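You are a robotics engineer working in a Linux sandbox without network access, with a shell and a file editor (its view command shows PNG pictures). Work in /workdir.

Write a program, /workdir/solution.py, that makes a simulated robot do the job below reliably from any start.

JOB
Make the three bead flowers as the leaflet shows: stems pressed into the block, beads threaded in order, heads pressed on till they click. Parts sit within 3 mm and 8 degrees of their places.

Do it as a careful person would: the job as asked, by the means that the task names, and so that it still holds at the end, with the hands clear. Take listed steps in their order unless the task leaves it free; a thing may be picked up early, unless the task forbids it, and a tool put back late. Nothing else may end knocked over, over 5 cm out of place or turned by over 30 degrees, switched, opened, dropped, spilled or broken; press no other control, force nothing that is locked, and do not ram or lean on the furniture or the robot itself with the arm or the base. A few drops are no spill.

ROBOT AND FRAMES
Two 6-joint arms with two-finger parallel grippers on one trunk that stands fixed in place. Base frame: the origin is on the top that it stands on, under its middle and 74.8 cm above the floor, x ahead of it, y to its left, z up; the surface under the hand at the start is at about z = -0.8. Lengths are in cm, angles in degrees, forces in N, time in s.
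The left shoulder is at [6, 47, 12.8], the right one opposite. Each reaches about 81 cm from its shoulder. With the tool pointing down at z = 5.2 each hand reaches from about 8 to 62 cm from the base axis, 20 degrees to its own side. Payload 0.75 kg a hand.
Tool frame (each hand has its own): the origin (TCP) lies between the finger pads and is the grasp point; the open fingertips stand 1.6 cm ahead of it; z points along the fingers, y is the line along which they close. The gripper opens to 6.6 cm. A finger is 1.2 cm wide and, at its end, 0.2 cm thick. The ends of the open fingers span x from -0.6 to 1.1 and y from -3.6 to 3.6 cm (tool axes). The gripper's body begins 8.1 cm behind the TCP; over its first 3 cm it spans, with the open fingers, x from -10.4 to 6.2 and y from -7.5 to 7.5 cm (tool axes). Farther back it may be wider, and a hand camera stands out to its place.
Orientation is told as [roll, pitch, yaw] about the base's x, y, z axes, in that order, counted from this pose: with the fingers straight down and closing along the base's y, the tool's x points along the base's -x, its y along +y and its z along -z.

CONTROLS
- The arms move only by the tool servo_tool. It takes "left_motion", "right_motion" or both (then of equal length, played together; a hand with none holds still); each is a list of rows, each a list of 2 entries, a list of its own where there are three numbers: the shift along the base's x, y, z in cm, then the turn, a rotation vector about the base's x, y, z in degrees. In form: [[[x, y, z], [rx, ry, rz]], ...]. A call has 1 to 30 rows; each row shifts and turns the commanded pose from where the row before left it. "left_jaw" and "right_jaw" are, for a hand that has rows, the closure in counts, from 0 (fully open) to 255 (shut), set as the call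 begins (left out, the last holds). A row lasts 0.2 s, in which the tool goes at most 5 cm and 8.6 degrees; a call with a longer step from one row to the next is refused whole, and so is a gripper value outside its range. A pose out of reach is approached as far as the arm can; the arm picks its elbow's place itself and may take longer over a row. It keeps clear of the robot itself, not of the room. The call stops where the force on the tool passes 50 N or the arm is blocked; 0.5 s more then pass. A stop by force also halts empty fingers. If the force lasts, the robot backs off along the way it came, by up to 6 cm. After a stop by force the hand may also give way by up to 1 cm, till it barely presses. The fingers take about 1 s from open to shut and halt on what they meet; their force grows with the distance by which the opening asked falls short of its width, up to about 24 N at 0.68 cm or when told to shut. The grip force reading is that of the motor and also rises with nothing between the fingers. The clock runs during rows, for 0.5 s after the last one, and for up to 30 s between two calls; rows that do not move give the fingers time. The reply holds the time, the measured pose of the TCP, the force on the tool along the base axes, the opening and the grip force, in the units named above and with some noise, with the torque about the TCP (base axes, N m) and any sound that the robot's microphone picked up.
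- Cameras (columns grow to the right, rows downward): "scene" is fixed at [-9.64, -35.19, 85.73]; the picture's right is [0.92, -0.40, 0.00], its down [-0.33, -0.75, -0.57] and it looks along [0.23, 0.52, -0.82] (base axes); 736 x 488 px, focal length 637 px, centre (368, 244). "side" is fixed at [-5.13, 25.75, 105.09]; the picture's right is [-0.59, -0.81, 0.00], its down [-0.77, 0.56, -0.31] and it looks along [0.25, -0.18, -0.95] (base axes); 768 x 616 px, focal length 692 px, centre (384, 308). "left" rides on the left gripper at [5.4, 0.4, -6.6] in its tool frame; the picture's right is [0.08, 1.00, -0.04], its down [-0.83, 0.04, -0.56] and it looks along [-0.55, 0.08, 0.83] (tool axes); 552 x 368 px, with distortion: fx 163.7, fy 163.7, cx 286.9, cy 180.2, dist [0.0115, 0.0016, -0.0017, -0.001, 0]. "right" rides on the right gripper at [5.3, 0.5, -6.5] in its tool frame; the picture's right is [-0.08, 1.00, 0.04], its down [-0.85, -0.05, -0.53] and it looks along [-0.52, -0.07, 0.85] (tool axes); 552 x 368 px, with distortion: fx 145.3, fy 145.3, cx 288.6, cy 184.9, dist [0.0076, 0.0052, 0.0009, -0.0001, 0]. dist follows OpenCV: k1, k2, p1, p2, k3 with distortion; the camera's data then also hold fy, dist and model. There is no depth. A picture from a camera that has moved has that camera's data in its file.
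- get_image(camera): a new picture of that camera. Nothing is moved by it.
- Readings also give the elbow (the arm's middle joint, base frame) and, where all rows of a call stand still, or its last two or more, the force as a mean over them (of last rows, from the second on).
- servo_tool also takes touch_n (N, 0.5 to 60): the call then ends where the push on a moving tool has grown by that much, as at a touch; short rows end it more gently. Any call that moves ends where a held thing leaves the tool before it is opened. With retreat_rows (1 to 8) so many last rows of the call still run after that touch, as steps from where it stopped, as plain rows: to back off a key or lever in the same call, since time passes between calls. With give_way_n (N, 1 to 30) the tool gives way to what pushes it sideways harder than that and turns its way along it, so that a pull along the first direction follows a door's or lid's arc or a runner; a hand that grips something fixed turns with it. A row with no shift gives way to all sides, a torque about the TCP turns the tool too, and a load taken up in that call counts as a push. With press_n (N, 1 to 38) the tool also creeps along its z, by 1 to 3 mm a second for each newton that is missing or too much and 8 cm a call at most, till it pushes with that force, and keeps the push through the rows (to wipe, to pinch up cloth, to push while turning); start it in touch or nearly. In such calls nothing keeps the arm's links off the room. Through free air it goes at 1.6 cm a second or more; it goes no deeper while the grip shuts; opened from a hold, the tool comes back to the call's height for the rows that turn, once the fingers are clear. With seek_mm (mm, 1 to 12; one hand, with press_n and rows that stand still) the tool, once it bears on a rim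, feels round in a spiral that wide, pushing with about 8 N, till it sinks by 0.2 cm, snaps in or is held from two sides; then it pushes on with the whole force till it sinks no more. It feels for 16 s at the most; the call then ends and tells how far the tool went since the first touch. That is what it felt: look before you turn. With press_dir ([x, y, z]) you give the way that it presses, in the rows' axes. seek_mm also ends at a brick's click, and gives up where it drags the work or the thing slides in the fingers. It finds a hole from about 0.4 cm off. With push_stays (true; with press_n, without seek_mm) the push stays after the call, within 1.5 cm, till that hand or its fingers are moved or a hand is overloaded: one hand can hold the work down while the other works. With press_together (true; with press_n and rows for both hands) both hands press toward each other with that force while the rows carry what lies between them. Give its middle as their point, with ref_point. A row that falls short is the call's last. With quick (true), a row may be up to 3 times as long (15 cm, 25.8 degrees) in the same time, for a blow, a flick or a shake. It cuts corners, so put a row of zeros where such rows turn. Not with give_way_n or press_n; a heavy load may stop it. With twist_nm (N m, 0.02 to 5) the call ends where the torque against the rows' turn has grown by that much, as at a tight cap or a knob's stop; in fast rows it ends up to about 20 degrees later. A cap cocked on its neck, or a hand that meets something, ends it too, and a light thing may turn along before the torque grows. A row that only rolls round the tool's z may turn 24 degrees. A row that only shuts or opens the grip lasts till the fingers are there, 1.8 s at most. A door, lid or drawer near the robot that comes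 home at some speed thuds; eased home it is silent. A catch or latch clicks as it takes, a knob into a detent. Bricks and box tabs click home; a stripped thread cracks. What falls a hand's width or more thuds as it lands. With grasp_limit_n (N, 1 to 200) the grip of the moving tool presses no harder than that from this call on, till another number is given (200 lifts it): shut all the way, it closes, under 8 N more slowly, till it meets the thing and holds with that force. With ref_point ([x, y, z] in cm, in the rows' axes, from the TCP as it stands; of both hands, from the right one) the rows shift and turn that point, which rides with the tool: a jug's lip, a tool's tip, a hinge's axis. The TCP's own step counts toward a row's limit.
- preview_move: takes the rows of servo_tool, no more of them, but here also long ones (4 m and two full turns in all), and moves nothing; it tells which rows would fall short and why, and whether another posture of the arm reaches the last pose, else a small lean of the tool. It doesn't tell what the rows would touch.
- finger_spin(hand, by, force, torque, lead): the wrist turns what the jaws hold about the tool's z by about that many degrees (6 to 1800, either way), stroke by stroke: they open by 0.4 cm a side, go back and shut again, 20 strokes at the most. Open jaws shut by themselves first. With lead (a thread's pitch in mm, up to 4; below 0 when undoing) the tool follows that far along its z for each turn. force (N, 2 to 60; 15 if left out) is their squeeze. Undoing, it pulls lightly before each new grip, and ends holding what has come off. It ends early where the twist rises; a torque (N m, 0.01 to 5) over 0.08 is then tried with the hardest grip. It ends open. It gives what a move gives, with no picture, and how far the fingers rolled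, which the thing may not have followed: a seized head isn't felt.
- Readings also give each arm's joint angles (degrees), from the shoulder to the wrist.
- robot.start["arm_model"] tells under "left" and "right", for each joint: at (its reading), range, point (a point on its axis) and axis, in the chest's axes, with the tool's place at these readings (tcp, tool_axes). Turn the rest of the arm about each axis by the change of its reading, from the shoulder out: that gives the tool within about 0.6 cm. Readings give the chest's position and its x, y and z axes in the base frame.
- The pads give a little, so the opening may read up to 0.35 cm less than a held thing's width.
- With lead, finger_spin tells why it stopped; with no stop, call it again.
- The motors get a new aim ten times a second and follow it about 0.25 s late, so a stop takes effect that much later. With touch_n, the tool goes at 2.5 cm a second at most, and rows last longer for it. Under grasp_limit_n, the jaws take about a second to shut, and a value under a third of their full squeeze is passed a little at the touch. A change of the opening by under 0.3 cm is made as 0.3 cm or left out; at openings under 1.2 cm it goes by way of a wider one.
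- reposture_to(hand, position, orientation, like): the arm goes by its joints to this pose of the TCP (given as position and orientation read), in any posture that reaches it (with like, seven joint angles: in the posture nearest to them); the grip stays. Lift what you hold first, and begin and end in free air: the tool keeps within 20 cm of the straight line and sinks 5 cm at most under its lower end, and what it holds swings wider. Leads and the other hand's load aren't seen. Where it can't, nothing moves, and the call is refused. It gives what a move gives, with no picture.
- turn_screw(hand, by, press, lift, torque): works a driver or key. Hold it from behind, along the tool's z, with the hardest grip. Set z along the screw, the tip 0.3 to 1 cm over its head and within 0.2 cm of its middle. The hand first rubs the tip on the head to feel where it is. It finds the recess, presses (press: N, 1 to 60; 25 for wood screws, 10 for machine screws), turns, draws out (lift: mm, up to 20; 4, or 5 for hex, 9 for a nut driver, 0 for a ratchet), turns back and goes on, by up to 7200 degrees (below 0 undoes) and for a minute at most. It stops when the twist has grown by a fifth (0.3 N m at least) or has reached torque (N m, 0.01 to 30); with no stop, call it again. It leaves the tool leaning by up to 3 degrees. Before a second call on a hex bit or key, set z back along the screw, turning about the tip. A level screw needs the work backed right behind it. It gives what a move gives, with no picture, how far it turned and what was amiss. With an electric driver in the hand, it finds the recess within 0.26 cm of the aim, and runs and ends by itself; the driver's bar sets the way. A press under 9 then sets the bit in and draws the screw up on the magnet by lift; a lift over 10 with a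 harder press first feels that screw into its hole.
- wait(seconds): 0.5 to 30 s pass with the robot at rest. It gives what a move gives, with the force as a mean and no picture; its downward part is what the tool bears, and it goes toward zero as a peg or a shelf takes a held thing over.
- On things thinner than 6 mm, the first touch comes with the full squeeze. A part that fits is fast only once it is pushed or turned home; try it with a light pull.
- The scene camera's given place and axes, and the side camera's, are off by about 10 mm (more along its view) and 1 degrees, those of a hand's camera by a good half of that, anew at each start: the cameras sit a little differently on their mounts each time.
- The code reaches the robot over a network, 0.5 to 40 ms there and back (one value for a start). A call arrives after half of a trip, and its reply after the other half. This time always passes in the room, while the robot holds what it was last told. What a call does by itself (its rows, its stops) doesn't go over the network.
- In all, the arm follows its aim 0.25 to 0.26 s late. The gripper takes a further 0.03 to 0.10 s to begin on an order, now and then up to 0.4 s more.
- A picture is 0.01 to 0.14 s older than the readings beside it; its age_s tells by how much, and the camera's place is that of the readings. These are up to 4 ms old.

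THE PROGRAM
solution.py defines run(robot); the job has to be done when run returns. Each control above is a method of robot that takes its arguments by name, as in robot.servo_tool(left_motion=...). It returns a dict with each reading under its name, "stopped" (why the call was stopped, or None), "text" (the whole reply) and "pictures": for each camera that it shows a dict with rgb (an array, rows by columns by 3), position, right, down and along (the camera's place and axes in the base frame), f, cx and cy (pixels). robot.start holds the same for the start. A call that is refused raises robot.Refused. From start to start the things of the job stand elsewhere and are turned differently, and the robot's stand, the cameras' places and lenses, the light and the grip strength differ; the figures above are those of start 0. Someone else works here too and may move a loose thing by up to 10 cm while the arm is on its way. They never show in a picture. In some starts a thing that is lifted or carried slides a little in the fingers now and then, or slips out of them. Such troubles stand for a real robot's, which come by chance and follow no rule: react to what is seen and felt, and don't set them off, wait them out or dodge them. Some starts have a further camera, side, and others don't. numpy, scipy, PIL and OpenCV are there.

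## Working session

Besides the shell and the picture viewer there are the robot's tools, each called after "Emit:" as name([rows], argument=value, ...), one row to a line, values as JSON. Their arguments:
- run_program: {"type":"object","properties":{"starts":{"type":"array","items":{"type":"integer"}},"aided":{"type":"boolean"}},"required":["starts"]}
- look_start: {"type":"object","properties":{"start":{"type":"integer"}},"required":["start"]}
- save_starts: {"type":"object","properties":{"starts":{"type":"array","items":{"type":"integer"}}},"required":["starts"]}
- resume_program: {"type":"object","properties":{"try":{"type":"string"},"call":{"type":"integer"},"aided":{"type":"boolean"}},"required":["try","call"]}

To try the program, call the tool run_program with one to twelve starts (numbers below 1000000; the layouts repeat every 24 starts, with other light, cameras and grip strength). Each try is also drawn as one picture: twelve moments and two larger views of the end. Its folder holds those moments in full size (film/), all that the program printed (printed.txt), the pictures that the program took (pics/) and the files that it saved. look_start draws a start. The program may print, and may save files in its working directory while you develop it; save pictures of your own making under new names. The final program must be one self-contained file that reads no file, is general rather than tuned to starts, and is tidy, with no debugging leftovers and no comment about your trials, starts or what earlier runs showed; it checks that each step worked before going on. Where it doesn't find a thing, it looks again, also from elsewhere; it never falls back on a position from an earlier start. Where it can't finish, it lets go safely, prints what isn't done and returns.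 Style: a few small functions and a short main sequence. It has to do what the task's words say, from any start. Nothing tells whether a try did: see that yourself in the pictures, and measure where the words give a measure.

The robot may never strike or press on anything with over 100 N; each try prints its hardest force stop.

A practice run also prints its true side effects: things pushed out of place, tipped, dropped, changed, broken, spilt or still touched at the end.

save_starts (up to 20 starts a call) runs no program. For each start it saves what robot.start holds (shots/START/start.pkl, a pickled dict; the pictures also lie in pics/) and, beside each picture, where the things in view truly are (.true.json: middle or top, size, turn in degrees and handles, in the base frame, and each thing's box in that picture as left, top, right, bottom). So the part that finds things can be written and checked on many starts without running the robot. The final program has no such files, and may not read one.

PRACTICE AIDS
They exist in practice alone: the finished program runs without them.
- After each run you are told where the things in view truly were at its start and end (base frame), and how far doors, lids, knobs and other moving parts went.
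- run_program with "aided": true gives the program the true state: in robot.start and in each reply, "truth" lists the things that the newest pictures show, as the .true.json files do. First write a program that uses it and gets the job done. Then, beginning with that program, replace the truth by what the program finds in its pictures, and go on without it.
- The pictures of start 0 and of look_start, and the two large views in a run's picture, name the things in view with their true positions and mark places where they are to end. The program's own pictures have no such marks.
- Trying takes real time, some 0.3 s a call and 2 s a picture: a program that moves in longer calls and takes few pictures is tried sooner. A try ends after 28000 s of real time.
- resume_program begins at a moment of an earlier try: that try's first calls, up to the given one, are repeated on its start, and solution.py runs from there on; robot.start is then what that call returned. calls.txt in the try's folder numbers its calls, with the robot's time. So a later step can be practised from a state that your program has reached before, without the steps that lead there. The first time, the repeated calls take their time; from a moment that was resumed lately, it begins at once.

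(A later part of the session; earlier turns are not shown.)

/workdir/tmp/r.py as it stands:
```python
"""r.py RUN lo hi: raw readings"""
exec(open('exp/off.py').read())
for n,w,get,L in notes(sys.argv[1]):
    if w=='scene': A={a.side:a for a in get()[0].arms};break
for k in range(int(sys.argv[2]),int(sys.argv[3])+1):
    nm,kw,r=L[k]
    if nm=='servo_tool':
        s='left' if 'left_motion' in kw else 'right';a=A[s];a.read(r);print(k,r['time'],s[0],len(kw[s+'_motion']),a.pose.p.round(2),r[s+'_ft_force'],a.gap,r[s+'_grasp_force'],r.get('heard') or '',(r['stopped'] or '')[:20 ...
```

```bash
cd /workdir && cat src/g_*.py
```

```text
# ---------------------------------------------------------------- free space

# Balls (x, y, z, radius) that cover the links, the hand and one finger.
UPPER_ARM_BALLS = np.array([[0, 0, 18, 3], [0, 0, 24, 3], [0, 0, 30, 4.5], [6, -2.5, 30, 3.5], [6, 2.5, 30, 3.5]])
FOREARM_BALLS = lattice([0], [0], np.arange(4, 30, 3.6), [3.5])
HAND_BALLS = np.r_[lattice([-1.9, 0.8], np.linspace(-5.7, 5.7, 5), [-8.6], [2.4]), lattice([0], [0], [-13, -16.5, -20], [4]),
                   [[6, 0.4, -7.4, 1.7], [4.5, 0, -10.5, 1.8], [-8.7, 0, -11.5, 3.7], [-5, 0, -14, 2.8]]]
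FINGER_BALLS = np.array([[0.3 + side * spread, y, z, radius] for side in (-1, 1) for spread, y, z, radius in
                         [(0.3, 0.1, 1.3, 0.3), (0.4, 0.3, 0.3, 0.45), (0.6, 0.6, -1.2, 0.75),
                          (1.1, 1.2, -3.2, 1.5), (1.4, 1.3, -5.5, 1.7)]])
LEAST_ROOM = -0.4   # the balls are that much larger than what they cover


def post(place, radius, half_height, lean=0.0):
    return Solid(Pose(place, turn(Y * lean)), np.array([radius, radius, half_height]), radius)


def robot_solids(arms):
    """The trunk and the arms' bases."""
    solids = [post(0 * Z, 5.5, 4), post(0 * Z, 4.2, 10), post(8 * Z, 3, 60, -19)]
    for foot in (flat(arm.shoulder) for arm in arms):
        solids += [Solid(Pose(foot - 6 * X), np.array([16.5, 10.5, 1])), post(foot, 8.5, 8.5), post(foot, 6.7, 19)]
    return solids


def balls(arm, q, gap, load=None):
    """Middles and radii of balls that cover an arm and the part that it holds."""
    upper, fore, _, tool = arm.links(q)
    finger = FINGER_BALLS + [0, gap / 2, 0, 0]
    groups = [(upper, UPPER_ARM_BALLS), (fore, FOREARM_BALLS), (tool, np.r_[HAND_BALLS, finger, finger * [1, -1, 1, 1]])]
    if load:
        heights = np.arange(min(load.radius, load.height / 2), load.height, 1.5)
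        groups.append((tool * load.pose, lattice([0], [0], heights, [load.radius])))
    return np.concatenate([frame(group[:, :3]) for frame, group in groups]), np.concatenate([g[:, 3] for _, g in groups])


def stacked(solids):
    """Many solids as one, whose distance has a row for each."""
    p, rotations, half, rounding = map(np.array, zip(*[(s.pose.p, s.pose.R, s.half, s.rounding) for s in solids]))
    return Solid(Pose(p[:, None], rotations), half[:, None], rounding[:, None])


class Room:
    """The free space round all things but one part."""

    def __init__(self, scene, arms, part=None, extra=()):
        fixed = robot_solids(arms) + scene.stands + scene.leaflet.sheets + scene.walls
        self.solids = stacked([*fixed, *scene.solids(but=part), *extra])
        self.clutter, self.table = stacked(scene.clutter + scene.walls), scene.table

    def clearance(self, arm, q, gap, load=None, height=-2):
        """How far an arm stays from all things, and from a height over the table."""
        middles, radii = balls(arm, q, gap, load)
        return min(np.min(self.solids.distance(middles) - radii), np.min(middles[:, 2] - radii) - self.table - height)

    def crowds(self, arm, pose):
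        return self.clearance(arm, arm.joints_for(pose), FULL_GAP, arm.load) < 2

    def allows(self, arm, poses):
        """Whether the tool can go straight through some poses with room to spare."""
        least = min(self.clearance(arm, arm.goal, arm.gap, arm.load) - 0.3, 1)
        path = [q for a, b in zip(poses, poses[1:]) for q in arm.postures(a, b, 2)][:-1]
        return all(q is not None and self.clearance(arm, q, arm.gap, arm.load) > least for q in path)

    def cost(self, arm, pose, rise, gap):
        """How awkward it is to come straight down onto a pose; infinite if it can't be done."""
        postures = []
        for height in np.linspace(0, rise, 3):
            postures.append(arm.joints_for(pose + height * Z, 6))
            if postures[-1] is None:
                return np.inf
        middles, radii = balls(arm, postures[0], gap)
        lows = middles[:, 2] - radii - self.table
        room = min(lows[radii > 1].min() + 0.3, *(self.clearance(arm, q, gap) for q in postures))
        if room < LEAST_ROOM:
            return np.inf
        clutter = np.min(self.clutter.distance(middles[lows < 3]) - radii[lows < 3], initial=0.5)
        _, _, elbow, roll, _, spin = postures[-1]
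        strain = (max(65 - elbow, 0) / 20) ** 2 + (max(elbow - 150, 0) / 15) ** 2 + (roll / 45) ** 2 + (spin / 150) ** 2
        own_base = np.min((norm(flat(middles - arm.shoulder)) - radii)[lows < 15], initial=12.5)
        return strain + 1.5 / np.clip(room, 0.05, 2) + 60 * max(-room, 0) + 3 * (0.5 - clutter) + 12.5 - own_base

    def route(self, arm, goal, gap):
        """Postures by which an arm gets to a goal: the shortest way that leaves room."""
        def room(a, b):
            count = int(np.sum(abs(a - b) * [1, 1, 0.8, 0.3, 0.5, 0.2]) / 2) + 2
            return min(self.clearance(arm, q, gap, arm.load, 2) for q in np.linspace(a, b, count))

        def ways_out(q):
            lifts = [arm.joints_for(arm.tool(q) + height * Z) for height in (4, 8, 13, 18)]
            ways = [[q]] + [[q, lift] for lift in lifts if lift is not None]
            ways += [way + [np.array([q[0], 2, 78, 0, 100, q[5]])] for way in ways]
            return [(min(map(room, way, way[1:] or way)), way) for way in ways]

        starts, ends = ways_out(arm.goal), ways_out(goal)
        wanted = min(2, starts[0][0] - 0.1, ends[0][0] - 0.1)
        routes = [(min(a, b), out[-1], back[-1], out + back[::-1]) for a, out in starts for b, back in ends]
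        best = (-np.inf, None)
        for most, a, b, route in sorted(routes, key=lambda item: np.sum(5 + norm(np.diff(item[3], axis=0)[:, :3]))):
            if best[0] < min(most, wanted):
                best = max(best, (min(most, room(a, b)), route[1:]), key=lambda item: item[0])
        if best[0] < min(wanted, 0):
            raise Failed(f"no free way for the {arm.side} arm")
        return best[1]


# ---------------------------------------------------------------- planning grasps

PAD = np.array([0.3, 0, FINGERTIP])   # the middle between the fingers' ends
HOVER = 6.0                           # height from which a part is approached
EASY, HARD = 6.0, 25.0                # costs above which one detour, and a second one, are considered
# Tilts at which the hand can see and push. The red head's cup hides its socket unless the hand leans.
MOUNT_TILTS = {"stem": (-25, 35), "bead": (-56, 56), "head": (-35, 35), "red head": (15, 35)}


@dataclass
class Move:
    """An arm carries a part from the tool pose grasp to the tool pose target; held is its pose in the tool's frame."""
    cost: float = np.inf
    arm: Arm = None
    held: Pose = None
    grasp: Pose = None
    target: Pose = None
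    mounts: bool = False


def cheapest(moves):
    return min(moves, key=lambda move: move.cost, default=Move())


def opening(part, held):
    return min(2 * abs(held(part.points)[:, 1]).max() + 1.7, FULL_GAP)


def grasp_pose(part, yaw, tilt):
    """The fingers reach a little beyond the part's middle. They touch the ground only for a lying stem."""
    tool = tool_pose(part.middle, yaw, tilt)
    spare = (part.middle - part.base)[2] - (-0.25 if part.sort == "stem" else 0.35) - 0.5 * abs(tool.R[2, 0])
    return tool * Pose(Z * min(0.45 if part.sort == "bead" else 0.75, spare / -tool.axis[2]) - PAD)


def grasps(part):
    """Lists of tool poses that hold a part alike."""
    tilts = range(-30, 41, 10) if part.upright else [-45, *range(-40, 41, 10), 45, 50]
    if abs(part.pose.axis[2]) > 0.9:
        yaws = heading(part.pose.R[:, 0]) + (45 + 90 * np.arange(4) if part.sides == 4 else
                                             90 + np.arange(0, 360, 180 / (part.sides or 12)))
        return [[grasp_pose(part, yaw, tilt) for yaw in yaws] for tilt in tilts]
    yaws = heading(part.pose.axis) + np.arange(0, 360, 180 if part.sort != "bead" else 90 if part.sides else 45)
    return [[grasp_pose(part, yaw, tilt)] for yaw in yaws for tilt in tilts]


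def aligned(tool, held, goal):
    """The tool pose, turned as little as can be, that puts a held part's foot and axis onto those of a goal."""
    rotation = swing((tool * held).axis, goal.axis) @ tool.R
    return Pose(goal.p - rotation @ held.p, rotation)


class Planner:
    """Finds the next move for one part. It shuns the tool poses of moves that failed."""

    def __init__(self, scene, arms, part, failed=(), extra=()):
        self.scene, self.arms, self.part, self.flower = scene, arms, part, scene.flower_of(part)
        self.room, self.due = Room(scene, arms, part, extra), part is scene.to_do[0]
        self.shunned = [pose for move in failed for pose in (move.grasp, move.target) if pose]
        self.held = [Move(0, arm, arm.load.pose, arm.pose) for arm in arms if arm.load]

    def cost(self, arm, pose, rise, gap, usual_tilt):
        repeats = sum(norm(pose.p - other.p) < 3 and norm(turn_between(pose.R, other.R)) < 35 for other in self.shunned)
        return self.room.cost(arm, pose, rise, gap) + (angle(pose.axis, -Z) / usual_tilt) ** 2 + 5 * repeats**2

    def holds(self, part):
        """Each arm's cheapest grasp for each way to hold a part. A bead may go either way up."""
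        ends = [part, part.flipped] if part.sort == "bead" and not part.upright else [part]
        moves = []
        for end in ends:
            for arm, poses in itertools.product(self.arms, grasps(end)):
                gap = opening(end, poses[0].inv * end.pose)
                moves.append(cheapest(Move(self.cost(arm, pose, HOVER, gap, 18), arm, pose.inv * end.pose, pose) for pose in poses))
        return sorted(moves, key=lambda move: move.cost)

    def first_holds(self):
        """The holds of the part where it is. In a tight corner it may be taken askew, so that the fingers turn it."""
        part, holds = self.part, self.holds(self.part)
        for yaw in (20, -20, 35, -35) if holds[0].cost > HARD else ():
            turned = part.at(nudged(part.pose, np.r_[0, 0, 0, Z * yaw], Z * part.waist))
            holds += [replace(hold, cost=hold.cost + abs(yaw) / 2) for hold in self.holds(turned)]
        return holds

    def carry(self, holds, goals, rise=HOVER):
        """The cheapest way to bring the part to one of some poses."""
        best = Move()
        for hold in holds:
            gap = opening(self.part, hold.held)
            for target in (goal * hold.held.inv for goal in goals if hold.cost < best.cost):
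                cost = hold.cost + self.cost(hold.arm, target, rise, gap, 25)
                best = cheapest([best, replace(hold, cost=cost, target=target)])
        return best

    def stand(self, holds, place, rise=HOVER):
        return self.carry(holds, [Pose(place, turn(Z * yaw)) for yaw in np.arange(0.0, 360, 20)], rise)

    def mount(self, holds):
        flower, (least, most) = self.flower, MOUNT_TILTS.get(str(self.part), MOUNT_TILTS[self.part.sort])
        holds = [hold for hold in holds if least < heading(-hold.held.axis[[2, 0]]) < most]
        return replace(self.stand(holds, flower.foot(Z * (flower.mouth - flower.depth)), flower.depth + 4), mounts=True)

    def press(self):
        """The cheapest way to set shut fingertips on top of the flower."""
        top = max((part.pose(Z * part.height) for part in self.flower.parts[:self.flower.done]), key=Z.dot) + 0.4 * Z
        tools = [tool_pose(top, yaw, tilt) * Pose(-PAD) for yaw, tilt in lattice(range(0, 360, 20), [-15, 0, 10, 20])]
        return cheapest(Move(self.cost(arm, tool, 4, 0, 10), arm, target=tool) for arm in self.arms for tool in tools)

    def spots(self, start):
        """Free places on the table that the arms nearest to a start and to the flower reach well."""
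        places = lattice(np.arange(8, 50, 1.5), np.arange(-18, 50, 1.5), [self.scene.table + 1])
        free = np.minimum(self.room.solids.distance(places).min(0), self.room.clutter.distance(places).min(0) + 1)
        score = np.minimum(free, 7) - 0.02 * norm(places - start) - 100 * (free < self.part.radius + 1.5)
        for end in (start, self.flower.foot.p):
            arm = min(self.arms, key=lambda arm: norm(arm.shoulder - end))
            score -= 0.6 * np.maximum(abs(norm(flat(places - arm.shoulder)) - 39) - 11, 0)
        for _ in range(4):
            place = places[np.argmax(score)]
            if score.max() > -50:
                yield place - Z
            score[norm(places - place) < 7] = -100

    def with_outlook(self, move, part, best):
        """The better of the best move so far and one that leaves the part lying so, with the cost of going on from there."""
        if move.cost >= best.cost:
            return best
        holds = self.holds(part)
        if not self.due:
            then = holds[0]
        elif part.upright:
            then = self.mount(holds)
        else:
            then = self.stand(holds, self.scene.ground(part.middle))
        return cheapest([best, replace(move, cost=move.cost + then.cost)])

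    def fetch(self):
        """Mounts the part if that is due and easy; else stands it on a better spot, or first lays it another way round."""
        holds = self.held or self.first_holds()
        part, stem = self.part.at(self.part.pose or holds[0].grasp * holds[0].held), self.part.sort == "stem"
        best = self.mount(holds) if stem or (self.due and part.upright and not self.held) else Move()
        spots = list(self.spots(part.middle)) if best.cost >= (np.inf if stem else EASY) else []
        moves = [self.stand(holds, spot) for spot in spots]
        direct = cheapest([best, *moves]).cost
        detour = self.turn_over(part, holds, spots) if direct > HARD and not part.upright else Move()
        for move, spot in zip(moves, spots):
            best = self.with_outlook(move, part.at(Pose(spot)), best)
        return detour if detour.cost < direct else best

    def turn_over(self, part, holds, spots):
        """Lays a part down another way round; a head that lies on its face is set on its edge."""
        best, ways = Move(), [(holds, part.pose.R)]
        if part.pose.axis[2] < -0.7:
            ways = [([hold], turn(tip * hold.grasp.R[:, 1]) @ part.pose.R) for hold in holds for tip in (90, -90)]
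        for (some, rotation), spot, yaw in itertools.product(ways, spots, np.arange(0.0, 360, 45)):
            laid = part.laid(spot, turn(Z * yaw) @ rotation)
            best = self.with_outlook(self.carry(some, [laid.pose]), laid, best)
        return best

    def lay_aside(self):
        move = cheapest(self.stand(self.held, spot) for spot in self.spots(self.flower.foot.p))
        if move.cost == np.inf:
            raise Failed(f"no room for the {self.part}")
        return move

    def next_move(self):
        return self.press() if self.due and not self.flower.firm else self.fetch()


def hemmed_in(scene, arms, part):
    """Whether the flowers, once they stand, will be much in the way to a loose part."""
    flowers = [post(flower.foot.p, 2, flower.parts[0].height) for flower in scene.flowers]
    now, later = (Planner(scene, arms, part, extra=extra).holds(part)[0].cost for extra in ([], flowers))
    return later > now + EASY
```

```bash
cd /workdir && cat src/h_*.py src/i_*.py
```

```text
# ---------------------------------------------------------------- handling one part

# Offsets (ahead, sideways) at which a part is offered when it meets a rim.
PECKS = [(0, 0), (-0.1, 0), (-0.03, 0), (-0.06, 0.1), (-0.06, -0.1), (0.12, 0), (-0.18, 0), (0.08, 0.13), (0.08, -0.13),
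         (0.26, 0), (-0.28, 0)]
FREE_WAY = {"stem": 1.55, "bead": 0.7, "head": 0.65}    # a part that gets this far is not on a rim
PROBE_WAY = {"stem": 1.95, "bead": 1.95, "head": 1.05}
GRIPPED_PUSH, MOST_PUSH = 13, 40   # the hardest push on a part in the fingers, and with shut fingertips
HEAD_YIELD = 0.45                  # a hand that gets farther than that has slid on the head or tipped it


def travel(arm, room, pose, gap):
    """Brings the hand to a pose by a free way; empty fingers take the given opening."""
    goal, arm.lead = arm.reachable([arm.joints_for(pose)])[0], np.zeros(6)
    for via in room.route(arm, goal, gap):
        arm.play([via], None if arm.load else gap)


def glance(arm, room, pose, point, all_round=False):
    """Views of a point from two free places beside a pose of the tool or from all round, and then from that pose."""
    way, side, views = flat(point - pose(arm.mount.p)), 3 * pose.R[:, 1], []
    ahead, far = unit(way) * np.clip(norm(way), 4, 6), way + 9 * circle(5 * all_round)
    for shift in (*far, ahead + side, 0.4 * ahead - side, ahead - side, side, -side, ahead + 4 * Z, -0.6 * ahead, 4 * Z):
        if len(views) < 2 + 3 * all_round and room.allows(arm, [arm.tool(arm.goal), pose + shift, pose]):
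            arm.line(pose + shift)
            views.append(look(arm))
    arm.line(pose)
    return views + [look(arm)]


def leans_back(pose):
    """Whether the fingers stand between the camera and what is below them."""
    return angle(pose.R[:, 0], Z) < 65


def examine(arm, room, part, move):
    """Looks closely at a part and mends its pose. Gives the precise grasp, or None if a new plan is needed."""
    travel(arm, room, move.grasp + HOVER * Z, opening(part, move.held))
    middle = move.grasp(move.held(Z * part.waist))
    views = glance(arm, room, move.grasp + (HOVER - 1) * Z, middle, part.sort != "head" and not part.upright)
    way = part.pose.axis if part.sort == "stem" else Z
    found = [locate(views, part.at(part.pose + shift * way), 1.4, 0.8) for shift in (0, 0.9, -0.9)]
    pose, shown = max(found, key=lambda item: item[1] - 0.02 * norm(item[0].p - part.pose.p))
    note("see", part, views, pose, shown)  #DEV
    if part.sort != "stem":
        other, better = surest(locate(views, guess, 1.2, 0.6) for guess in part.resting(part.base, part.leans))
        if better > shown: say("   other", angle(other.axis, Z), heading(other.axis), better)  #DEV
        if better > max(shown + 0.04, SURE) and (shown < FAINT or angle(other.axis, pose.axis) > 15):
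            part.pose = other
            return None
    if shown < FAINT:
        raise Failed(f"the {part} is no longer where it was")
    grasp, part.pose = pose * part.pose.inv * move.grasp, pose
    return grasp if room.cost(arm, grasp, HOVER, opening(part, move.held)) < move.cost + HARD else None


def take(arm, part, move, grasp):
    """Grips a part and lifts it."""
    arm.sink(grasp, PAD)
    arm.grip(0)
    held = arm.pose.inv * grasp * move.held
    note("grip", part, arm, grasp, held, move)  #DEV
    width = 2 * part.radius if part.sort == "stem" else np.ptp(move.held(part.points)[:, 1])
    if not 0.87 * width - 0.13 < arm.gap < 1.2 * width:
        raise Failed(f"the fingers have no good hold of the {part}")
    arm.load, part.pose = part.at(held + Y * (move.held.p - held.p)), None
    arm.line(grasp + HOVER * Z, 1.2)


def let_go(arm):
    """Opens the fingers and tells where the part was."""
    pose, gap, arm.load = arm.pose * arm.load.pose, opening(arm.load, arm.load.pose), None
    arm.grip(gap)
    return pose


def back_off(arm):
    """Lifts the hand clear after trouble. It keeps a part that it still holds."""
    if arm.gap < EMPTY_GAP:
        arm.load = None
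    if not arm.load:
        arm.grip(min(arm.gap + 1, FULL_GAP))
    arm.play([q for q in arm.postures(arm.pose, arm.pose + HOVER * Z, 1.5) if q is not None])
    arm.sync()


def check_hold(arm, views):
    """Measures how the part sits in the fingers, in which it may have slid or tipped, and masks it in the views."""
    part, riding = arm.load.at(arm.pose * arm.load.pose), [view.in_hand() for view in views]
    across = arm.pose.R[:, 1]
    tip, lean = {"stem": (4 * across, 2), "bead": (7 * np.cross(across, Z), 2), "head": (0 * Z, 8)}[part.sort]
    slips = [(np.zeros(6), 0)] + [(np.r_[-way * Z, 0, 0, 0], 0.15) for way in (0.5, 1)]
    slips += [(np.r_[0, 0, 0, count * tip], 0.05) for count in (1, -1, 2, -2) if tip.any()]
    found = [(part.pose, FAINT)]
    for slip, doubt in slips:
        guess = part.at(nudged(part.pose, slip, part.waist * Z))
        pose, counts = measure(riding, guess, 0.7 + 0.05 * part.height, [0.2, 0.2, 0.2, lean, lean])
        found.append((pose, certainty(part, counts) - doubt))
    note("hold", arm, views, *surest(found), [c for _, c in found[1:]])  #DEV
    arm.load.pose = arm.pose.inv * surest(found)[0]
    for view in views:
        view.hide_load()


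def put_down(arm, room, part, move):
    """Sets the held part down on the table."""
    travel(arm, room, move.target + HOVER * Z, arm.gap)
    check_hold(arm, [look(arm)])
    target = aligned(move.target, arm.load.pose, move.target * move.held)
    arm.sink(target + -0.2 * Z, PAD)
    note("put", part, arm, target)  #DEV
    pose = let_go(arm)
    part.pose = pose + Z * (move.target(move.held.p) - pose.p)
    arm.line(target + HOVER * Z, 2)


def straighten(arm, room, move):
    """Presses a stem's foot on the table and rights the hand about the grip, so that the stem pivots in the fingers."""
    travel(arm, room, move.target + HOVER * Z, arm.gap)
    arm.sink(move.target, PAD)
    pivot = Pose(arm.load.middle)
    leaning = move.target * pivot
    upright = Pose(leaning.p, swing(leaning.axis, -Z) @ leaning.R)
    for done in np.linspace(0, 1, 15):
        arm.press(leaning.towards(upright, done) * pivot.inv, 5)
        say("      right", done, arm.push, (arm.pose * pivot).p - leaning.p, arm.gap)  #DEV
    arm.load.pose = pivot * upright.inv * move.target * move.held
    note("righted", arm, [look(arm)])  #DEV
    arm.line(upright * pivot.inv + HOVER * Z, 2)
    check_hold(arm, [look(arm)])


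def find_flower(views, flower):
    """Measures where a flower stands."""
    foot, counts = measure(views, flower.column(), 1.2, [1, 1, 0.3, 1, 1])
    note("column", flower, flower.column(), views, foot, counts)  #DEV
    if np.sort(counts[0] / (counts[1] + 8))[-2:].mean() < SURE:
        raise Failed("the block is no longer where it was")
    flower.stand(foot)


def engage(arm, room, flower, hover):
    """Offers the held part till stem and hole find each other; gives the tool pose at which to let go."""
    for ahead, sideways in PECKS:
        views = glance(arm, room, hover, flower.foot.p, leans_back(hover))
        check_hold(arm, views)
        find_flower(views, flower)
        entry = aligned(hover, arm.load.pose, Pose(flower.foot(Z * flower.mouth)))
        entry += ahead * np.cross(entry.R[:, 1], Z) + sideways * entry.R[:, 1]
        arm.sink(entry + 0.3 * Z, arm.load.pose.p)
        note("over", flower, arm, entry, (ahead, sideways), [look(arm)])  #DEV
        way = arm.probe(entry, PROBE_WAY[arm.load.sort])
        if way > FREE_WAY[arm.load.sort]:
            return entry + -Z * (min(way, flower.depth) if arm.load.sort == "bead" else flower.depth)
        note("blocked", flower, arm, entry, [look(arm)])  #DEV
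        arm.line(entry + 4 * Z, 1.5)
    raise Failed(f"the {arm.load} does not go on")


def push(arm, pose, most, way):
    """Pushes down harder and harder, till the thing below clicks or has yielded that way."""
    for force in np.arange(6, 1.3 * most, 4):
        if "snap" not in Arm.heard and arm.push < most and arm.pose.p[2] > pose.p[2] - way:
            arm.press(pose, force)
            say("      press", force, arm.push, arm.pose.p - pose.p)  #DEV
    arm.press(pose, 0)


def find_mounted(views, part):
    """The pose of a part on its flower, or None if it does not show there."""
    pose, shown = locate(views, replace(part, pieces=[piece for piece in part.pieces if piece.colour]), 0.6, 0.4)
    note("sits", part, views, pose, shown)  #DEV
    return pose if shown > SURE and norm(pose.p - part.pose.p) < 1 else None


def mount(arm, room, flower, move):
    """Puts the held part on its flower."""
    sort, hover, Arm.heard = arm.load.sort, move.target + (flower.depth + 4) * Z, ""
    travel(arm, room, hover, arm.gap)
    end = engage(arm, room, flower, hover)
    if sort == "head":
        push(arm, end, GRIPPED_PUSH, HEAD_YIELD)
        if "snap" not in Arm.heard and arm.pose.p[2] < end.p[2] - HEAD_YIELD:
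            if not find_mounted([look(arm)], arm.load.at(end * arm.load.pose)):
                raise Failed(f"the {arm.load} missed the stem")
    else:
        arm.line(end, 0.7)
    note("in", flower, arm, end)  #DEV
    flower.add(let_go(arm), firm="snap" in Arm.heard)
    arm.line(hover, 2)
    if sort == "bead":
        flower.firm = bool(find_mounted(glance(arm, room, hover, flower.foot.p, leans_back(hover)), flower.last))


def make_sure(arm, room, flower, move):
    """Looks for the part that was put on last. Shut fingertips press a stem or a head till it clicks."""
    part, hover = flower.last, move.target + 4 * Z
    travel(arm, room, hover, FULL_GAP)
    views = glance(arm, room, hover, flower.foot.p)
    pose = part.sort == "head" and find_mounted(views, part)
    if not pose:
        find_flower(views, flower)
        pose = find_mounted(views, part)
    if not pose:
        flower.undo()
        raise Failed(f"the {part} is not on its flower")
    if part.sort != "bead":
        touch = move.target + ((pose if part.sort == "head" else part.pose)(Z * part.height) - move.target(PAD))
        arm.grip(0)
        arm.sink(touch + 0.2 * Z, PAD)
        arm.line(touch + -0.2 * Z)
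        push(arm, touch, MOST_PUSH, 1.6)
        arm.line(hover)
        if "snap" not in Arm.heard:
            raise Failed(f"the {part} did not click")
    flower.firm = True


# ---------------------------------------------------------------- the job

# Viewpoints (x, y, z, yaw, tilt) from which the hand cameras see the whole table.
TOURS = {"left": [(39, 40, 24, 20, -15), (40, 40, 26, 30, 15), (37, 40, 25, 67, 8), (30, 39, 24, 113, -4),
                  (34, 34, 25, 100, -15), (31, 22, 24, 62, -8), (26, 12, 25, 0, 25), (14, 14, 24, 10, 0),
                  (36, 7, 24, -22, 6), (22, 4, 24, -70, 15), (16, 16, 24, -108, -13), (30, 20, 24, -140, -15),
                  (34, 20, 24, -76, -15), (35, 38, 24, -120, -3), (39, 44, 24, -140, -15), (31, 37, 25, -30, 0)],
         "right": [(29, -23, 24, 99, 6), (39, -13, 24, 41, 20), (26, -2, 24, 79, -2), (16, -6, 24, 18, -8),
                   (35, -5, 24, -56, -12), (23, -12, 24, -95, -2), (36, -16, 24, -44, -9), (29, -37, 25, 20, 0)]}
RESTS = {"left": (30, 45, 25, 0, 0), "right": (30, -45, 25, 0, 0)}
MOST_MOVES, MOST_TRIES = 12, 5   # moves for one part, and tries for one move


def viewpoint(arm, x, y, z, yaw, tilt):
    """A pose high over the table, and higher by what hangs from the hand."""
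    return tool_pose([x, y, z + (arm.load.waist if arm.load else 0)], yaw, tilt)


class Builder:
    """Works with one arm at a time while the other one rests."""

    def __init__(self, robot):
        self.troubles, self.scene, self.part = (Failed, robot.Refused), None, None
        self.arms = [Arm(robot, side) for side in TOURS]
        self.busy = self.arms[-1]

    def go(self, pose):
        if self.scene:
            travel(self.busy, Room(self.scene, self.arms), pose, FULL_GAP)
        else:
            self.busy.play([self.busy.joints_for(pose)], FULL_GAP)

    def use(self, arm):
        """Sends the arm that worked last to its resting place unless it goes on."""
        if self.busy is not arm:
            self.go(viewpoint(self.busy, *RESTS[self.busy.side]))
        self.busy = arm or self.busy

    def tour(self, scatter):
        """Pictures of the whole table, from viewpoints that are scattered round the usual ones."""
        views = []
        for arm in self.arms:
            self.use(arm)
            for place in TOURS[arm.side]:
                pose = viewpoint(arm, *(place + scatter * RANDOM.uniform(-1, 1, 5) * [1, 1, 0.3, 5, 2]))
                if arm.joints_for(pose) is not None and not (self.scene and Room(self.scene, self.arms).crowds(arm, pose)):
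                    self.go(pose)
                    views.append(look(arm))
        return views

    def get_bearings(self):
        """Calibrates the arms, reads the leaflet and finds the kit."""
        for arm in self.arms:
            arm.sync()
        for scatter in (0, 1, 1.5):
            try:
                matches = Matches(self.tour(scatter))
                calibrate(self.arms, matches)
                self.scene = Scene(matches.views, matches.points())
                note("scene", self)  #DEV
                return
            except Failed as trouble:
                print(f"Looking again: {trouble}")
        raise Failed("the kit was not found")

    def plan(self, part, tried):
        """The next move for a part or, where the fingers can't get at it, for a neighbour that is in their way."""
        holding = any(arm.load for arm in self.arms)
        if not holding and part.pose is None:
            raise Failed(f"the {part} is not in sight")
        for candidate in [self.part] if holding else [part, *self.scene.neighbours(part)]:
            move = Planner(self.scene, self.arms, candidate, tried).next_move()
            if move.cost < np.inf:
                return candidate, move
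        raise Failed(f"no way to get at the {part}")

    def advance(self, part, tried):
        """Plans a move that is unlike those that were tried, and makes it."""
        self.part, move = self.plan(part, tried)
        room, flower = Room(self.scene, self.arms, self.part), self.scene.flower_of(self.part)
        note("move", self, self.part, move)  #DEV
        tried.append(move)
        self.use(move.arm)
        if self.part not in self.scene.loose:
            return make_sure(move.arm, room, flower, move)
        if not move.arm.load:
            grasp = examine(move.arm, room, self.part, move)
            if not grasp:
                return None
            take(move.arm, self.part, move, grasp)
        if move.mounts:
            return mount(move.arm, room, flower, move)
        if self.part.sort == "stem" and self.part.at(move.target * move.held).upright:
            return straighten(move.arm, room, move)
        return put_down(move.arm, room, self.part, move)

    def recover(self):
        """A part that slipped right over its flower may be on it. After other trouble, all is looked at anew."""
        arm, part, flower = self.busy, self.part, self.scene.flower_of(self.part)
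        held, was = arm.load, arm.pose * arm.load.pose if arm.load else part.pose or flower.foot
        back_off(arm)
        if held and not arm.load and norm(flat(was.p - flower.foot.p)) < 1 and part is self.scene.to_do[0]:
            flower.add(was, firm=False)
            return
        if part in self.scene.loose:
            part.pose = None
        self.scene.survey(self.tour(3), held=arm.load and part)
        if part.sort == "stem" and part.pose and not part.upright:   # its ends look alike, but it topples over its foot
            part.pose = min(part.pose, part.flipped.pose, key=lambda pose: norm(flat(pose.p - was.p)))
        note("scene", self)  #DEV

    def handle(self, part):
        """Makes one move with a part. After trouble it looks again and tries another way."""
        self.part, tried = part, []
        for failures in range(MOST_TRIES):
            try:
                if failures:
                    self.recover()
                if part in self.scene.to_do:
                    self.advance(part, tried)
                return
            except self.troubles as trouble:
                print(f"Trouble with the {part}: {trouble}")
        raise Failed(f"the {part} could not be handled")

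    def add(self, part):
        """Mounts a part."""
        for _ in range(MOST_MOVES):
            self.handle(part)
            if part not in self.scene.to_do:
                return
        raise Failed(f"the {part} could not be mounted")

    def make_room(self):
        """Moves the beads and heads that the flowers would hem in to free spots."""
        for part in self.scene.loose:
            if part.sort != "stem" and part.pose and hemmed_in(self.scene, self.arms, part):
                self.handle(part)

    def withdraw(self):
        """Sets down what a hand still holds and takes the hands clear."""
        for arm in self.arms:
            try:
                if arm.load and arm.gap > EMPTY_GAP:
                    planner = Planner(self.scene, self.arms, self.part)
                    self.use(arm)
                    put_down(arm, planner.room, self.part, planner.lay_aside())
                self.use(None)
            except self.troubles as trouble:
                print(f"The {self.busy.side} hand is not clear: {trouble}")


def run(robot):
    builder = Builder(robot)
    try:
        builder.get_bearings()
        builder.make_room()
        for part in builder.scene.to_do:
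            builder.add(part)
        print("The three flowers are made.")
    except builder.troubles as trouble:
        left = ", ".join(map(str, builder.scene.to_do)) if builder.scene else "all parts"
        print(f"Stopped: {trouble}. Not mounted: {left}.")
    builder.withdraw()
```

```bash
cd /workdir && export OMP_NUM_THREADS=1 OPENBLAS_NUM_THREADS=1; cat tmp/l.sh; sh tmp/l.sh 037_start136 385 425; python tmp/r.py 037_start136 405 420
```

```text
#!/bin/bash
# l.sh RUN lo hi : log lines between two calls
awk -v lo=$2 -v hi=$3 '{n=substr($1,2)+0} n>=lo&&n<=hi' runs/$1/out.txt | grep -v "True \[\|False \[" | sed 's/ err \[nan nan nan\] None//; s/ true None//; s/; the commanded pose is now.*//; s/  */ /g' | cut -c1-${4:-170}
[395 499s] block 0.87
[395 499s] green stem [35.78 41.76 -0.13] 93.21 0.90 0.35
[395 499s] SCENE scale 1.08 table -1.04 missing [] lying ['yellow stem', 'green stem', 'red head'] [0, 0, 1]
[395 499s] MOVE green stem left shift 20.31 [23.38 39.11 0.27] 20 -> [ 6.95 16.12 11.6 ] -73
[409 523s] see 6 moved [ 0.1 -0.04 0.29] lean 93.06 cert 0.85
[415 528s] !! ['stopped: stopped in row 1 (left hand): the force on the tool passed its limit at 69 N (the readings are from after the stop)
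[415 528s] TROUBLE Trouble with the green stem: stopped in row 1 (left hand): the force on the tool passed its limit at 69 N (the readings are from after the stop)
406 521.7 l 5 [28.5  43.69  5.35] [3.5, -1.8, 0.5] 2.33 0.0  
408 523.2 l 3 [23.31 39.04  5.38] [2.6, -1.4, 0.1] 2.33 0.1  
410 524.8 l 2 [23.38 39.15  2.22] [0.3, -1.4, 2.8] 2.33 0.0  
411 525.5 l 1 [23.5  39.05  1.75] [0.8, 0.6, 2.3] 2.33 0.0  
412 526.2 l 1 [23.55 39.21  1.39] [0.8, 0.1, 2.6] 2.33 0.0  
413 526.9 l 1 [23.51 39.    0.96] [-0.3, -1.5, 1.6] 2.33 0.3  
414 527.6 l 1 [23.53 38.98  0.87] [-16.0, 1.6, 30.9] 2.41 2.3  
415 528.4 l 3 [23.59 39.08  0.87] [1.0, -3.0, 1.0] 1.85 0.0  stopped in row 1 (le
416 529.5 l 3 [23.57 39.12  0.89] [1.3, -1.3, -2.7] 2.85 0.1  
417 531.1 l 5 [23.45 39.01  6.95] [-1.2, -0.2, -3.5] 2.85 0.1  
419 533.6 l 6 [36.6  38.79 23.51] [-4.2, 1.0, -2.8] 6.55 0.1  
```

```bash
cd /workdir && cat exp/e_short.py; cat exp/notes.py; cat tmp/v.py; cat tmp/i.py
```

```text
# experiment: stems and heads only; one stem is let go in transit, and each head is first offered off its place
_travel=travel;VICTIMS=[];_rng=None
def travel(arm,room,pose,gap):
    if arm.load and _B.part in VICTIMS:
        VICTIMS.remove(_B.part);goal=arm.joints_for(pose);way=[arm.goal]+list(room.route(arm,goal,gap))
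        k=int(np.argmax([norm(flat(arm.tool(a).p-arm.tool(b).p)) for a,b in zip(way,way[1:])]));a,b=way[k:k+2];t=_rng.uniform(.2,.7)
        arm.play(way[1:k+1]+[a+t*(b-a)]);say('DROP',arm.load,arm.pose.p);arm.play([a+(t+.15)*(b-a)]*2,arm.gap+.8);arm.grip(0)
        raise Failed('slipped')
    _travel(arm,room,pose,gap)
_engage=engage
def engage(arm,room,flower,hover):
    if str(arm.load)!='red head': return _engage(arm,room,flower,hover)
    t=_rng.choice([0,180,0,180,90,45,135])*np.pi/180;PECKS.insert(0,(round(.38*np.cos(t),2),round(.38*np.sin(t),2)))
    try: return _engage(arm,room,flower,hover)
    finally: PECKS.pop(0)
def run(robot):
    global _B,_rng
    _B=B=Builder(robot);B.get_bearings();S=B.scene;_rng=np.random.default_rng(int(abs(S.block.p[0])*1000))
    beads=[p.solid for p in S.parts if p.sort=='bead' and p.pose]
    for f in S.flowers: f.parts=[f.parts[0],f.parts[-1]]
    solids=Scene.solids;Scene.solids=lambda s,but=None:solids(s,but)+beads
    LOST=[];todo=Scene.to_do.fget;Scene.to_do=property(lambda s:[p for p in todo(s) if s.flower_of(p) not in LOST])
    B.make_room()
    VICTIMS.extend([p for p in S.parts if p.sort=='stem'][i] for i in _rng.permutation(3)[:2])
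    for part in S.to_do:
        f=S.flower_of(part)
        try:
            if part in S.to_do: B.add(part)
        except B.troubles as e:
            say('GIVEUP',e);B.withdraw();LOST.append(f)
    say('DONE');B.withdraw()


# ---- development notes
_NAMES=[None,'green bead','orange bead','pink bead','purple bead','green bead','yellow bead','orange bead','white bead','teal bead','pink bead','purple bead','green bead','yellow stem','blue head','green stem']
_KIND={'green bead':'round','pink bead':'round','white bead':'round','orange bead':'disc','purple bead':'cube','yellow bead':'barrel','teal bead':'barrel','yellow stem':'short','green stem':'long','orange stem':'medium|mid','blue head':'forget','white head':'daisy','red head':'tulip'}
def _true(part,p):
    import re
    T=[t for t in DEV['truth'] or [] if re.search(_KIND[str(part)],t['name']) and norm(np.array(t['centre'])-p)<2.5]
    return min(T,key=lambda t:norm(np.array(t['centre'])-p),default=None)
def _err(part,pose):
    c=pose(Z*part.height/2);t=_true(part,c)
    return (c-t['centre'],t['tilt']) if t else (np.full(3,np.nan),None)
_N=open('notes.pkl','wb')
def _plain(o):
    if isinstance(o,View): return ('View',o.n)
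    if isinstance(o,Arm): return ('Arm',_plain({k:v for k,v in vars(o).items() if k!='robot'}))
    if isinstance(o,(Pose,Solid,Piece,Part,Flower,Scene,Leaflet,Move)): return (type(o).__name__,_plain(vars(o)))
    if isinstance(o,Builder): return ('Builder',_plain(dict(arms=o.arms,scene=o.scene,busy=o.busy and o.busy.side)))
    if isinstance(o,dict): return {k:_plain(v) for k,v in o.items() if k not in('image','page','first_views')}
    if isinstance(o,list): return [_plain(v) for v in o]
    return o
def _back(o):
    if isinstance(o,tuple) and len(o)==2 and isinstance(o[1],dict):
        x=object.__new__(globals()[o[0]]);vars(x).update(_back(o[1]));return x
    if isinstance(o,dict): return {k:_back(v) for k,v in o.items()}
    if isinstance(o,list): return [_back(v) for v in o]
    return o
_look=look
def look(arm):
    v=_look(arm);v.n=DEV['n'];return v
def note(what,*a):
    import zlib
    _pk.dump((DEV['n'],what,zlib.compress(_pk.dumps(_plain(list(a))))),_N);_N.flush()
    tl=lambda g:round(np.degrees(np.arcsin(-g.R[2,0])))
    if what=='scene':
        S=a[0].scene;say('SCENE scale',round(S.scale,3),'table',S.table,'missing',[str(p) for p in S.parts if p.pose is None],'lying',[str(p) for p in S.parts if p.pose is not None and not p.upright],[f.done for f in S.flowers])
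    if what=='move':
        _,p,m=a;say('MOVE',p,m.arm.side,'mount' if m.mounts else 'shift',m.cost,*((m.grasp.p,tl(m.grasp)) if m.grasp else ['PRESS']),'->',m.target.p,tl(m.target))
    if what in('see','sits'):
        p,V,pose,c=a;say('  ',what,len(V),'moved',pose(Z*p.waist)-p.middle,'lean',angle(pose.axis,Z),'cert',float(c),'err',*_err(p,pose))
    if what=='grip':
        p,arm,g,held,m=a;say('   grip miss',held(Z*p.waist)-m.held(Z*p.waist),'gap',arm.gap,np.ptp(m.held(p.points)[:,1]),'push',arm.push,'err',*_err(p,arm.pose*held))
    if what=='hold':
        arm,V,pose,c,al=a;p=arm.load;pose=arm.pose.inv*pose;say('   hold',len(V),'mid',pose(Z*p.waist)-p.middle,'turn',turn_between(p.pose.R,pose.R).round(1),'cert',float(c),'err',*_err(p,arm.pose*pose),*(['ALT',np.array(al)] if np.argmax(al) else []))
    if what=='column':
        f,p,V,pose,c=a;s=f.parts[0];say('  ',what,pose(Z*p.waist)-p.middle,'lean',turn_between(p.pose.R,pose.R)[:2].round(1),'share',share(c),(c[0]/(c[1]+1)).round(1),'err',*(_err(s,pose*Pose(Z*f.seat(0))) if f.done else ()))
    if what=='over':
        f,arm,e,off,V=a;p=arm.load;t=_true(p,(arm.pose*p.pose)(Z*p.height/2));s=f.parts[0];ts=f.done and _true(s,s.pose(Z*s.height/2))
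        F=np.array([np.cross(e.R[:,1],Z),e.R[:,1],Z])
        V[0].hide(V[0].tool(p.pose(p.points)));c=f.column().at(f.foot);ft,_=measure(V,c,.4,[.3,.3,.001,.01,.01])
        say('   OVER',off,'col',(F@(ft.p-f.foot.p))[:2],'miss',F@(arm.pose(p.pose.p)-e(p.pose.p)),'true',F@(np.array(t['centre'])-ts['centre']-Z*(p.height+s.height)/2) if t and ts else None)
    if what in('in','put'):
        f,arm,e=a;p=arm.load;say('  ',what,arm.pose(p.pose.p)-e(p.pose.p),'push',arm.push,'gap',arm.gap,'err',*_err(p,arm.pose*p.pose),*[(t['centre'],t['yaw'],t['tilt']) for t in DEV['truth'] or [] if 'block' in t['name']])
"""v.py RUN n:what[:half] ... : overlay crops of notes"""
exec(open('exp/off.py').read())
ims=[];want=[a.split(':') for a in sys.argv[2:]]
for n,w,get,L in notes(sys.argv[1]):
    for x in want:
        if int(x[0])==n and x[1]==w:
            a=get();h=float(x[2]) if len(x)>2 else 3.5;c=None
            if w in('see','sits'): p,V=a[0].at(a[2]),a[1]
            if w=='hold': p,V=a[0].load.at(a[2]),a[1];[setattr(v,'pose',a[0].pose*a[0].mount) for v in V]
            if w=='column': p,V=a[1].at(a[3]),a[2];c=p.pose(Z*p.waist/2)
            if w in('over','blocked'):
                f,arm,V=a[0],a[1],a[-1];p=arm.load.at(arm.pose*arm.load.pose);col=f.column().at(f.foot)
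                ims.append(facing(V[0],p.pose.p,h,240,[(col.pose,q) for q in col.pieces[-1:]]+[(p.pose,q) for q in p.pieces]));continue
            ims+=[shown(v,p,c,h,240) for v in (V[-1:] if len(x)>3 else V)]
mont(ims,'tmp/a.png',6)
"""i.py RUN n n n: whole pictures (nearest get_image at or after n)"""
exec(open('exp/off.py').read())
ims=[]
for a in sys.argv[1:]:
    if '_' in a: L=next(notes(a))[3];continue
    k=int(a)
    while L[k][0]!='get_image': k+=1
    im=cv2.imdecode(L[k][2]['pictures'][L[k][1]['camera']]['rgb'],1)[...,::-1].copy();im=cv2.resize(im,None,fx=.64,fy=.64,interpolation=cv2.INTER_AREA);cv2.putText(im,str(k),(2,14),0,.5,(0,0,255));ims.append(im)
mont(ims,'tmp/a.png',4)
```

```bash
cd /workdir && sh tmp/l.sh 037_start143 0 420 150 | grep -v "probe\|column" | head -120
```

```text
[52 59s] block 0.98
[52 59s] block 0.98
[52 59s] green stem [49.46 47.45 0.36] 0.95 0.85 1.10
[52 59s] orange stem [39.16 52.79 0.26] 0.61 0.87 0.76
[52 59s] yellow stem [44.23 49.98 0.37] 0.22 0.83 0.71
[52 59s] red head [58.81 58.75 1.03] 80.10 0.68 1.20
[52 59s] blue head [42.23 -5.55 -0.13] 0.04 0.93 1.23
[52 59s] white head [46.68 18.71 0.02] 0.03 0.83 1.07
[52 59s] green bead [ 46.38 -14.38 -0.16] 0.06 0.90 2.66
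[52 59s] orange bead [58.77 33.15 0.04] 0.02 0.87 1.90
[52 59s] orange bead [34.88 32.21 -0.02] 0.01 0.89 1.81
[52 59s] pink bead [22.64 36.6 -0.19] 0.01 0.84 2.62
[52 59s] pink bead [18.53 7.19 -0.25] 0.01 0.82 2.51
[52 59s] purple bead [28.36 -6.73 -0.24] 0.03 0.88 2.38
[52 59s] purple bead [14.33 9.76 -0.24] 0.01 0.74 2.37
[52 59s] green bead [28.47 8.28 -0.21] 0.02 0.87 2.62
[52 59s] green bead [28.23 14.02 -0.21] 0.04 0.90 2.61
[52 59s] yellow bead [55.59 45.14 -0.08] 0.05 0.84 2.34
[52 59s] orange bead [58.77 33.15 0.04] 0.02 0.87 1.90
[52 59s] teal bead [29.77 21.47 -0.19] 0.02 0.85 2.59
[52 59s] pink bead [18.53 7.19 -0.25] 0.01 0.82 2.51
[52 59s] purple bead [14.33 9.76 -0.24] 0.01 0.74 2.37
[52 59s] green bead [28.47 8.28 -0.21] 0.02 0.87 2.62
[52 59s] white bead [24.6 45.84 -0.12] 0.04 0.87 1.62
[52 59s] SCENE scale 0.99 table -0.12 missing [] lying ['red head'] [0, 0, 0]
[52 59s] MOVE yellow stem left mount 1.72 [44.53 50. 8.24] 0 -> [39.04 22.42 8.75] 0
[60 82s] see 3 moved [ 0.35 0.34 -0.1 ] lean 0.48 cert 0.75
[66 87s] grip miss [0.05 0.01 0.07] gap 0.45 0.59 push 1.90
[68 90s] DROP yellow stem [43.86 33.71 14.53]
[70 93s] TROUBLE Trouble with the yellow stem: slipped
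[122 154s] block 0.98
[122 154s] yellow stem [35.14 33.86 -0.05] 0.25 0.49 0.25
[122 154s] yellow stem [40.22 33.65 0.99] 1.00 0.31 0.18
[122 154s] yellow stem [53.29 50.65 0.42] 0.08 0.34 0.14
[122 154s] yellow stem [33.93 34.15 0. ] 90.32 0.96 0.58
[122 154s] SCENE scale 0.99 table -0.12 missing [] lying ['yellow stem', 'red head'] [0, 0, 0]
[122 154s] MOVE yellow stem left shift 79.79 [36.51 34.26 1. ] -20 -> [14.43 18.96 1.21] -20
[136 180s] see 6 moved [0.07 0.02 0.19] lean 91.67 cert 0.93
[142 186s] grip miss [-0.06 -0.19 0.32] gap 0.66 0.56 push 14.70
[145 191s] hold 1 mid [ 0.02 -0. 0.01] turn [ 0.2 -0.1 -0.5] cert 0.79
[150 195s] put [-0.04 -0.04 -0.06] push 5.20 gap 0.49
[152 198s] MOVE yellow stem left shift 12.41 [13.81 19.82 1.42] 30 -> [13.8 18.27 7.28] -60
[165 213s] see 6 moved [ 0.15 -0.02 -0.27] lean 90.24 cert 0.65
[171 219s] grip miss [ 0.69 -0.22 0.23] gap 0.49 0.56 push 15.90
[180 230s] right 0.00 2.20 [-0.01 -0.13 -0.46] 0.49
[181 231s] right 0.07 4.40 [-0.05 -0.08 -0.66] 0.49
[182 232s] right 0.14 6.10 [-0.06 -0.15 -0.8 ] 0.49
[183 233s] right 0.21 5.80 [-0.07 -0.03 -0.85] 0.49
[184 234s] right 0.29 4.50 [-0.03 -0.13 -1.01] 0.49
[185 235s] right 0.36 5.70 [-0.02 -0.07 -1.08] 0.49
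[186 236s] right 0.43 5.70 [ 0.03 0.06 -1.16] 0.49
[187 237s] right 0.50 6.70 [-0.03 -0.03 -1.25] 0.49
[188 238s] right 0.57 7.00 [ 0.01 -0.01 -1.34] 0.49
[189 238s] right 0.64 5.80 [ 0.01 -0.02 -1.49] 0.49
[190 239s] right 0.71 6.00 [ 0. 0.02 -1.54] 0.49
[191 240s] right 0.79 6.00 [ 0.03 0.07 -1.61] 0.49
[192 241s] right 0.86 6.40 [ 0.01 -0.04 -1.74] 0.49
[193 242s] right 0.93 7.20 [ 0.05 0.07 -1.82] 0.49
[194 243s] right 1.00 6.80 [-0.02 -0.05 -1.9 ] 0.49
[197 245s] hold 1 mid [-0.15 0.03 -0.06] turn [-0.1 -1.2 0. ] cert 0.76
[197 245s] MOVE yellow stem left mount 0.75 [13.75 19.27 14.68] 0 -> [39.06 22.37 9.79] -1
[204 252s] hold 3 mid [ 0.01 0.01 -0.02] turn [ 0.3 -0.5 0. ] cert 0.83
[210 256s] OVER (0, 0) col [ 0.01 -0. ] miss [-0. -0.16 0.26]
[218 262s] in [ 0.04 -0.2 0.25] push 7.50 gap 0.49
[220 265s] MOVE yellow stem left shift 0.75 PRESS -> [39.05 22.44 11.84] 0
[227 270s] sits 3 moved [-0.14 0.35 -0.04] lean 0.54 cert 0.44
[235 279s] press 6.00 0.30 [-0.21 0.14 -0.55]
[236 280s] press 10.00 2.40 [-0.14 0.1 -1.57]
[237 280s] press 14.00 2.20 [-0.21 0.32 -2.86]
[239 283s] TROUBLE Trouble with the yellow stem: the yellow stem did not click
[291 347s] block 0.97
[291 347s] SCENE scale 0.99 table -0.12 missing [] lying ['red head'] [1, 0, 0]
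[291 347s] MOVE yellow stem left shift 0.81 PRESS -> [39.13 22.63 11.85] 0
[299 357s] sits 3 moved [-0.23 0.19 -0.13] lean 0.17 cert 0.26
[299 357s] TROUBLE Trouble with the yellow stem: the yellow stem is not on its flower
[351 418s] block 0.97
[351 418s] yellow stem [ 32.16 -25.99 0.36] 0.51 0.32 0.20
[351 418s] yellow stem [ 32.77 -23.01 -0.81] 0.09 0.33 0.18
[351 418s] yellow stem [ 22.29 -13. 0.52] 0.42 0.36 0.16
[351 418s] yellow stem [-5.33 59.1 0.06] 1.09 0.63 0.15
[351 418s] yellow stem [-7.72 28. 0.47] 0.07 0.49 0.14
[351 418s] yellow stem [-3.78 58.2 0.96] 1.21 0.69 0.13
[351 418s] yellow stem [28.81 24.3 0.39] 69.32 0.76 0.54
[351 418s] SCENE scale 0.99 table -0.12 missing [] lying ['yellow stem', 'red head'] [0, 0, 0]
[351 418s] MOVE yellow stem left shift 44.80 [30.63 23.92 2. ] 20 -> [14. 19.51 1.71] 20
[365 447s] see 6 moved [ 0.3 -0.02 0.2 ] lean 111.92 cert 0.60
[371 453s] grip miss [ 0.11 -0.1 -0.11] gap 0.49 0.56 push 1.40
[374 457s] hold 1 mid [-0.01 -0.01 -0.01] turn [-0.1 4.2 -0.4] cert 0.72 ALT [0.56 0.35 0.31 0.72 0.37 0.63 0.4 ]
[379 462s] put [-0.03 0. -0.09] push 8.70 gap 0.49
[381 465s] MOVE yellow stem left shift 17.86 [13.95 18.69 1.35] -40 -> [14.65 19.26 7.47] 70
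[394 479s] see 6 moved [-0.03 -0.46 -0.43] lean 107.99 cert 0.46
[400 485s] grip miss [-0.1 -0. 0.2] gap 0.49 0.56 push 3.60
[408 496s] right 0.00 1.70 [ 0.08 -0.06 -0.41] 0.49
[409 497s] right 0.07 4.90 [-0.05 -0.2 -0.5 ] 0.49
[410 498s] right 0.14 5.40 [-0.12 -0.07 -0.7 ] 0.49
[411 499s] right 0.21 5.60 [ 0.07 -0.01 -1.03] 0.49
[412 500s] right 0.29 5.50 [ 0.02 0.04 -1.39] 0.49
[413 501s] right 0.36 6.50 [ 0.16 -0.02 -1.77] 0.49
[414 502s] right 0.43 6.10 [ 0.06 0. -2.14] 0.49
[415 503s] right 0.50 5.20 [-0.03 0.02 -2.49] 0.49
[416 504s] right 0.57 6.50 [ 0.1 0. -2.89] 0.49
[417 504s] right 0.64 5.60 [-0.01 0.04 -3.28] 0.49
[418 506s] right 0.71 6.30 [ 0.17 0.08 -3.79] 0.45
[419 507s] right 0.79 6.20 [ 0.08 0.14 -4.15] 0.45
[420 508s] right 0.86 0.10 [-0.54 0.41 -4.95] 0.45
```

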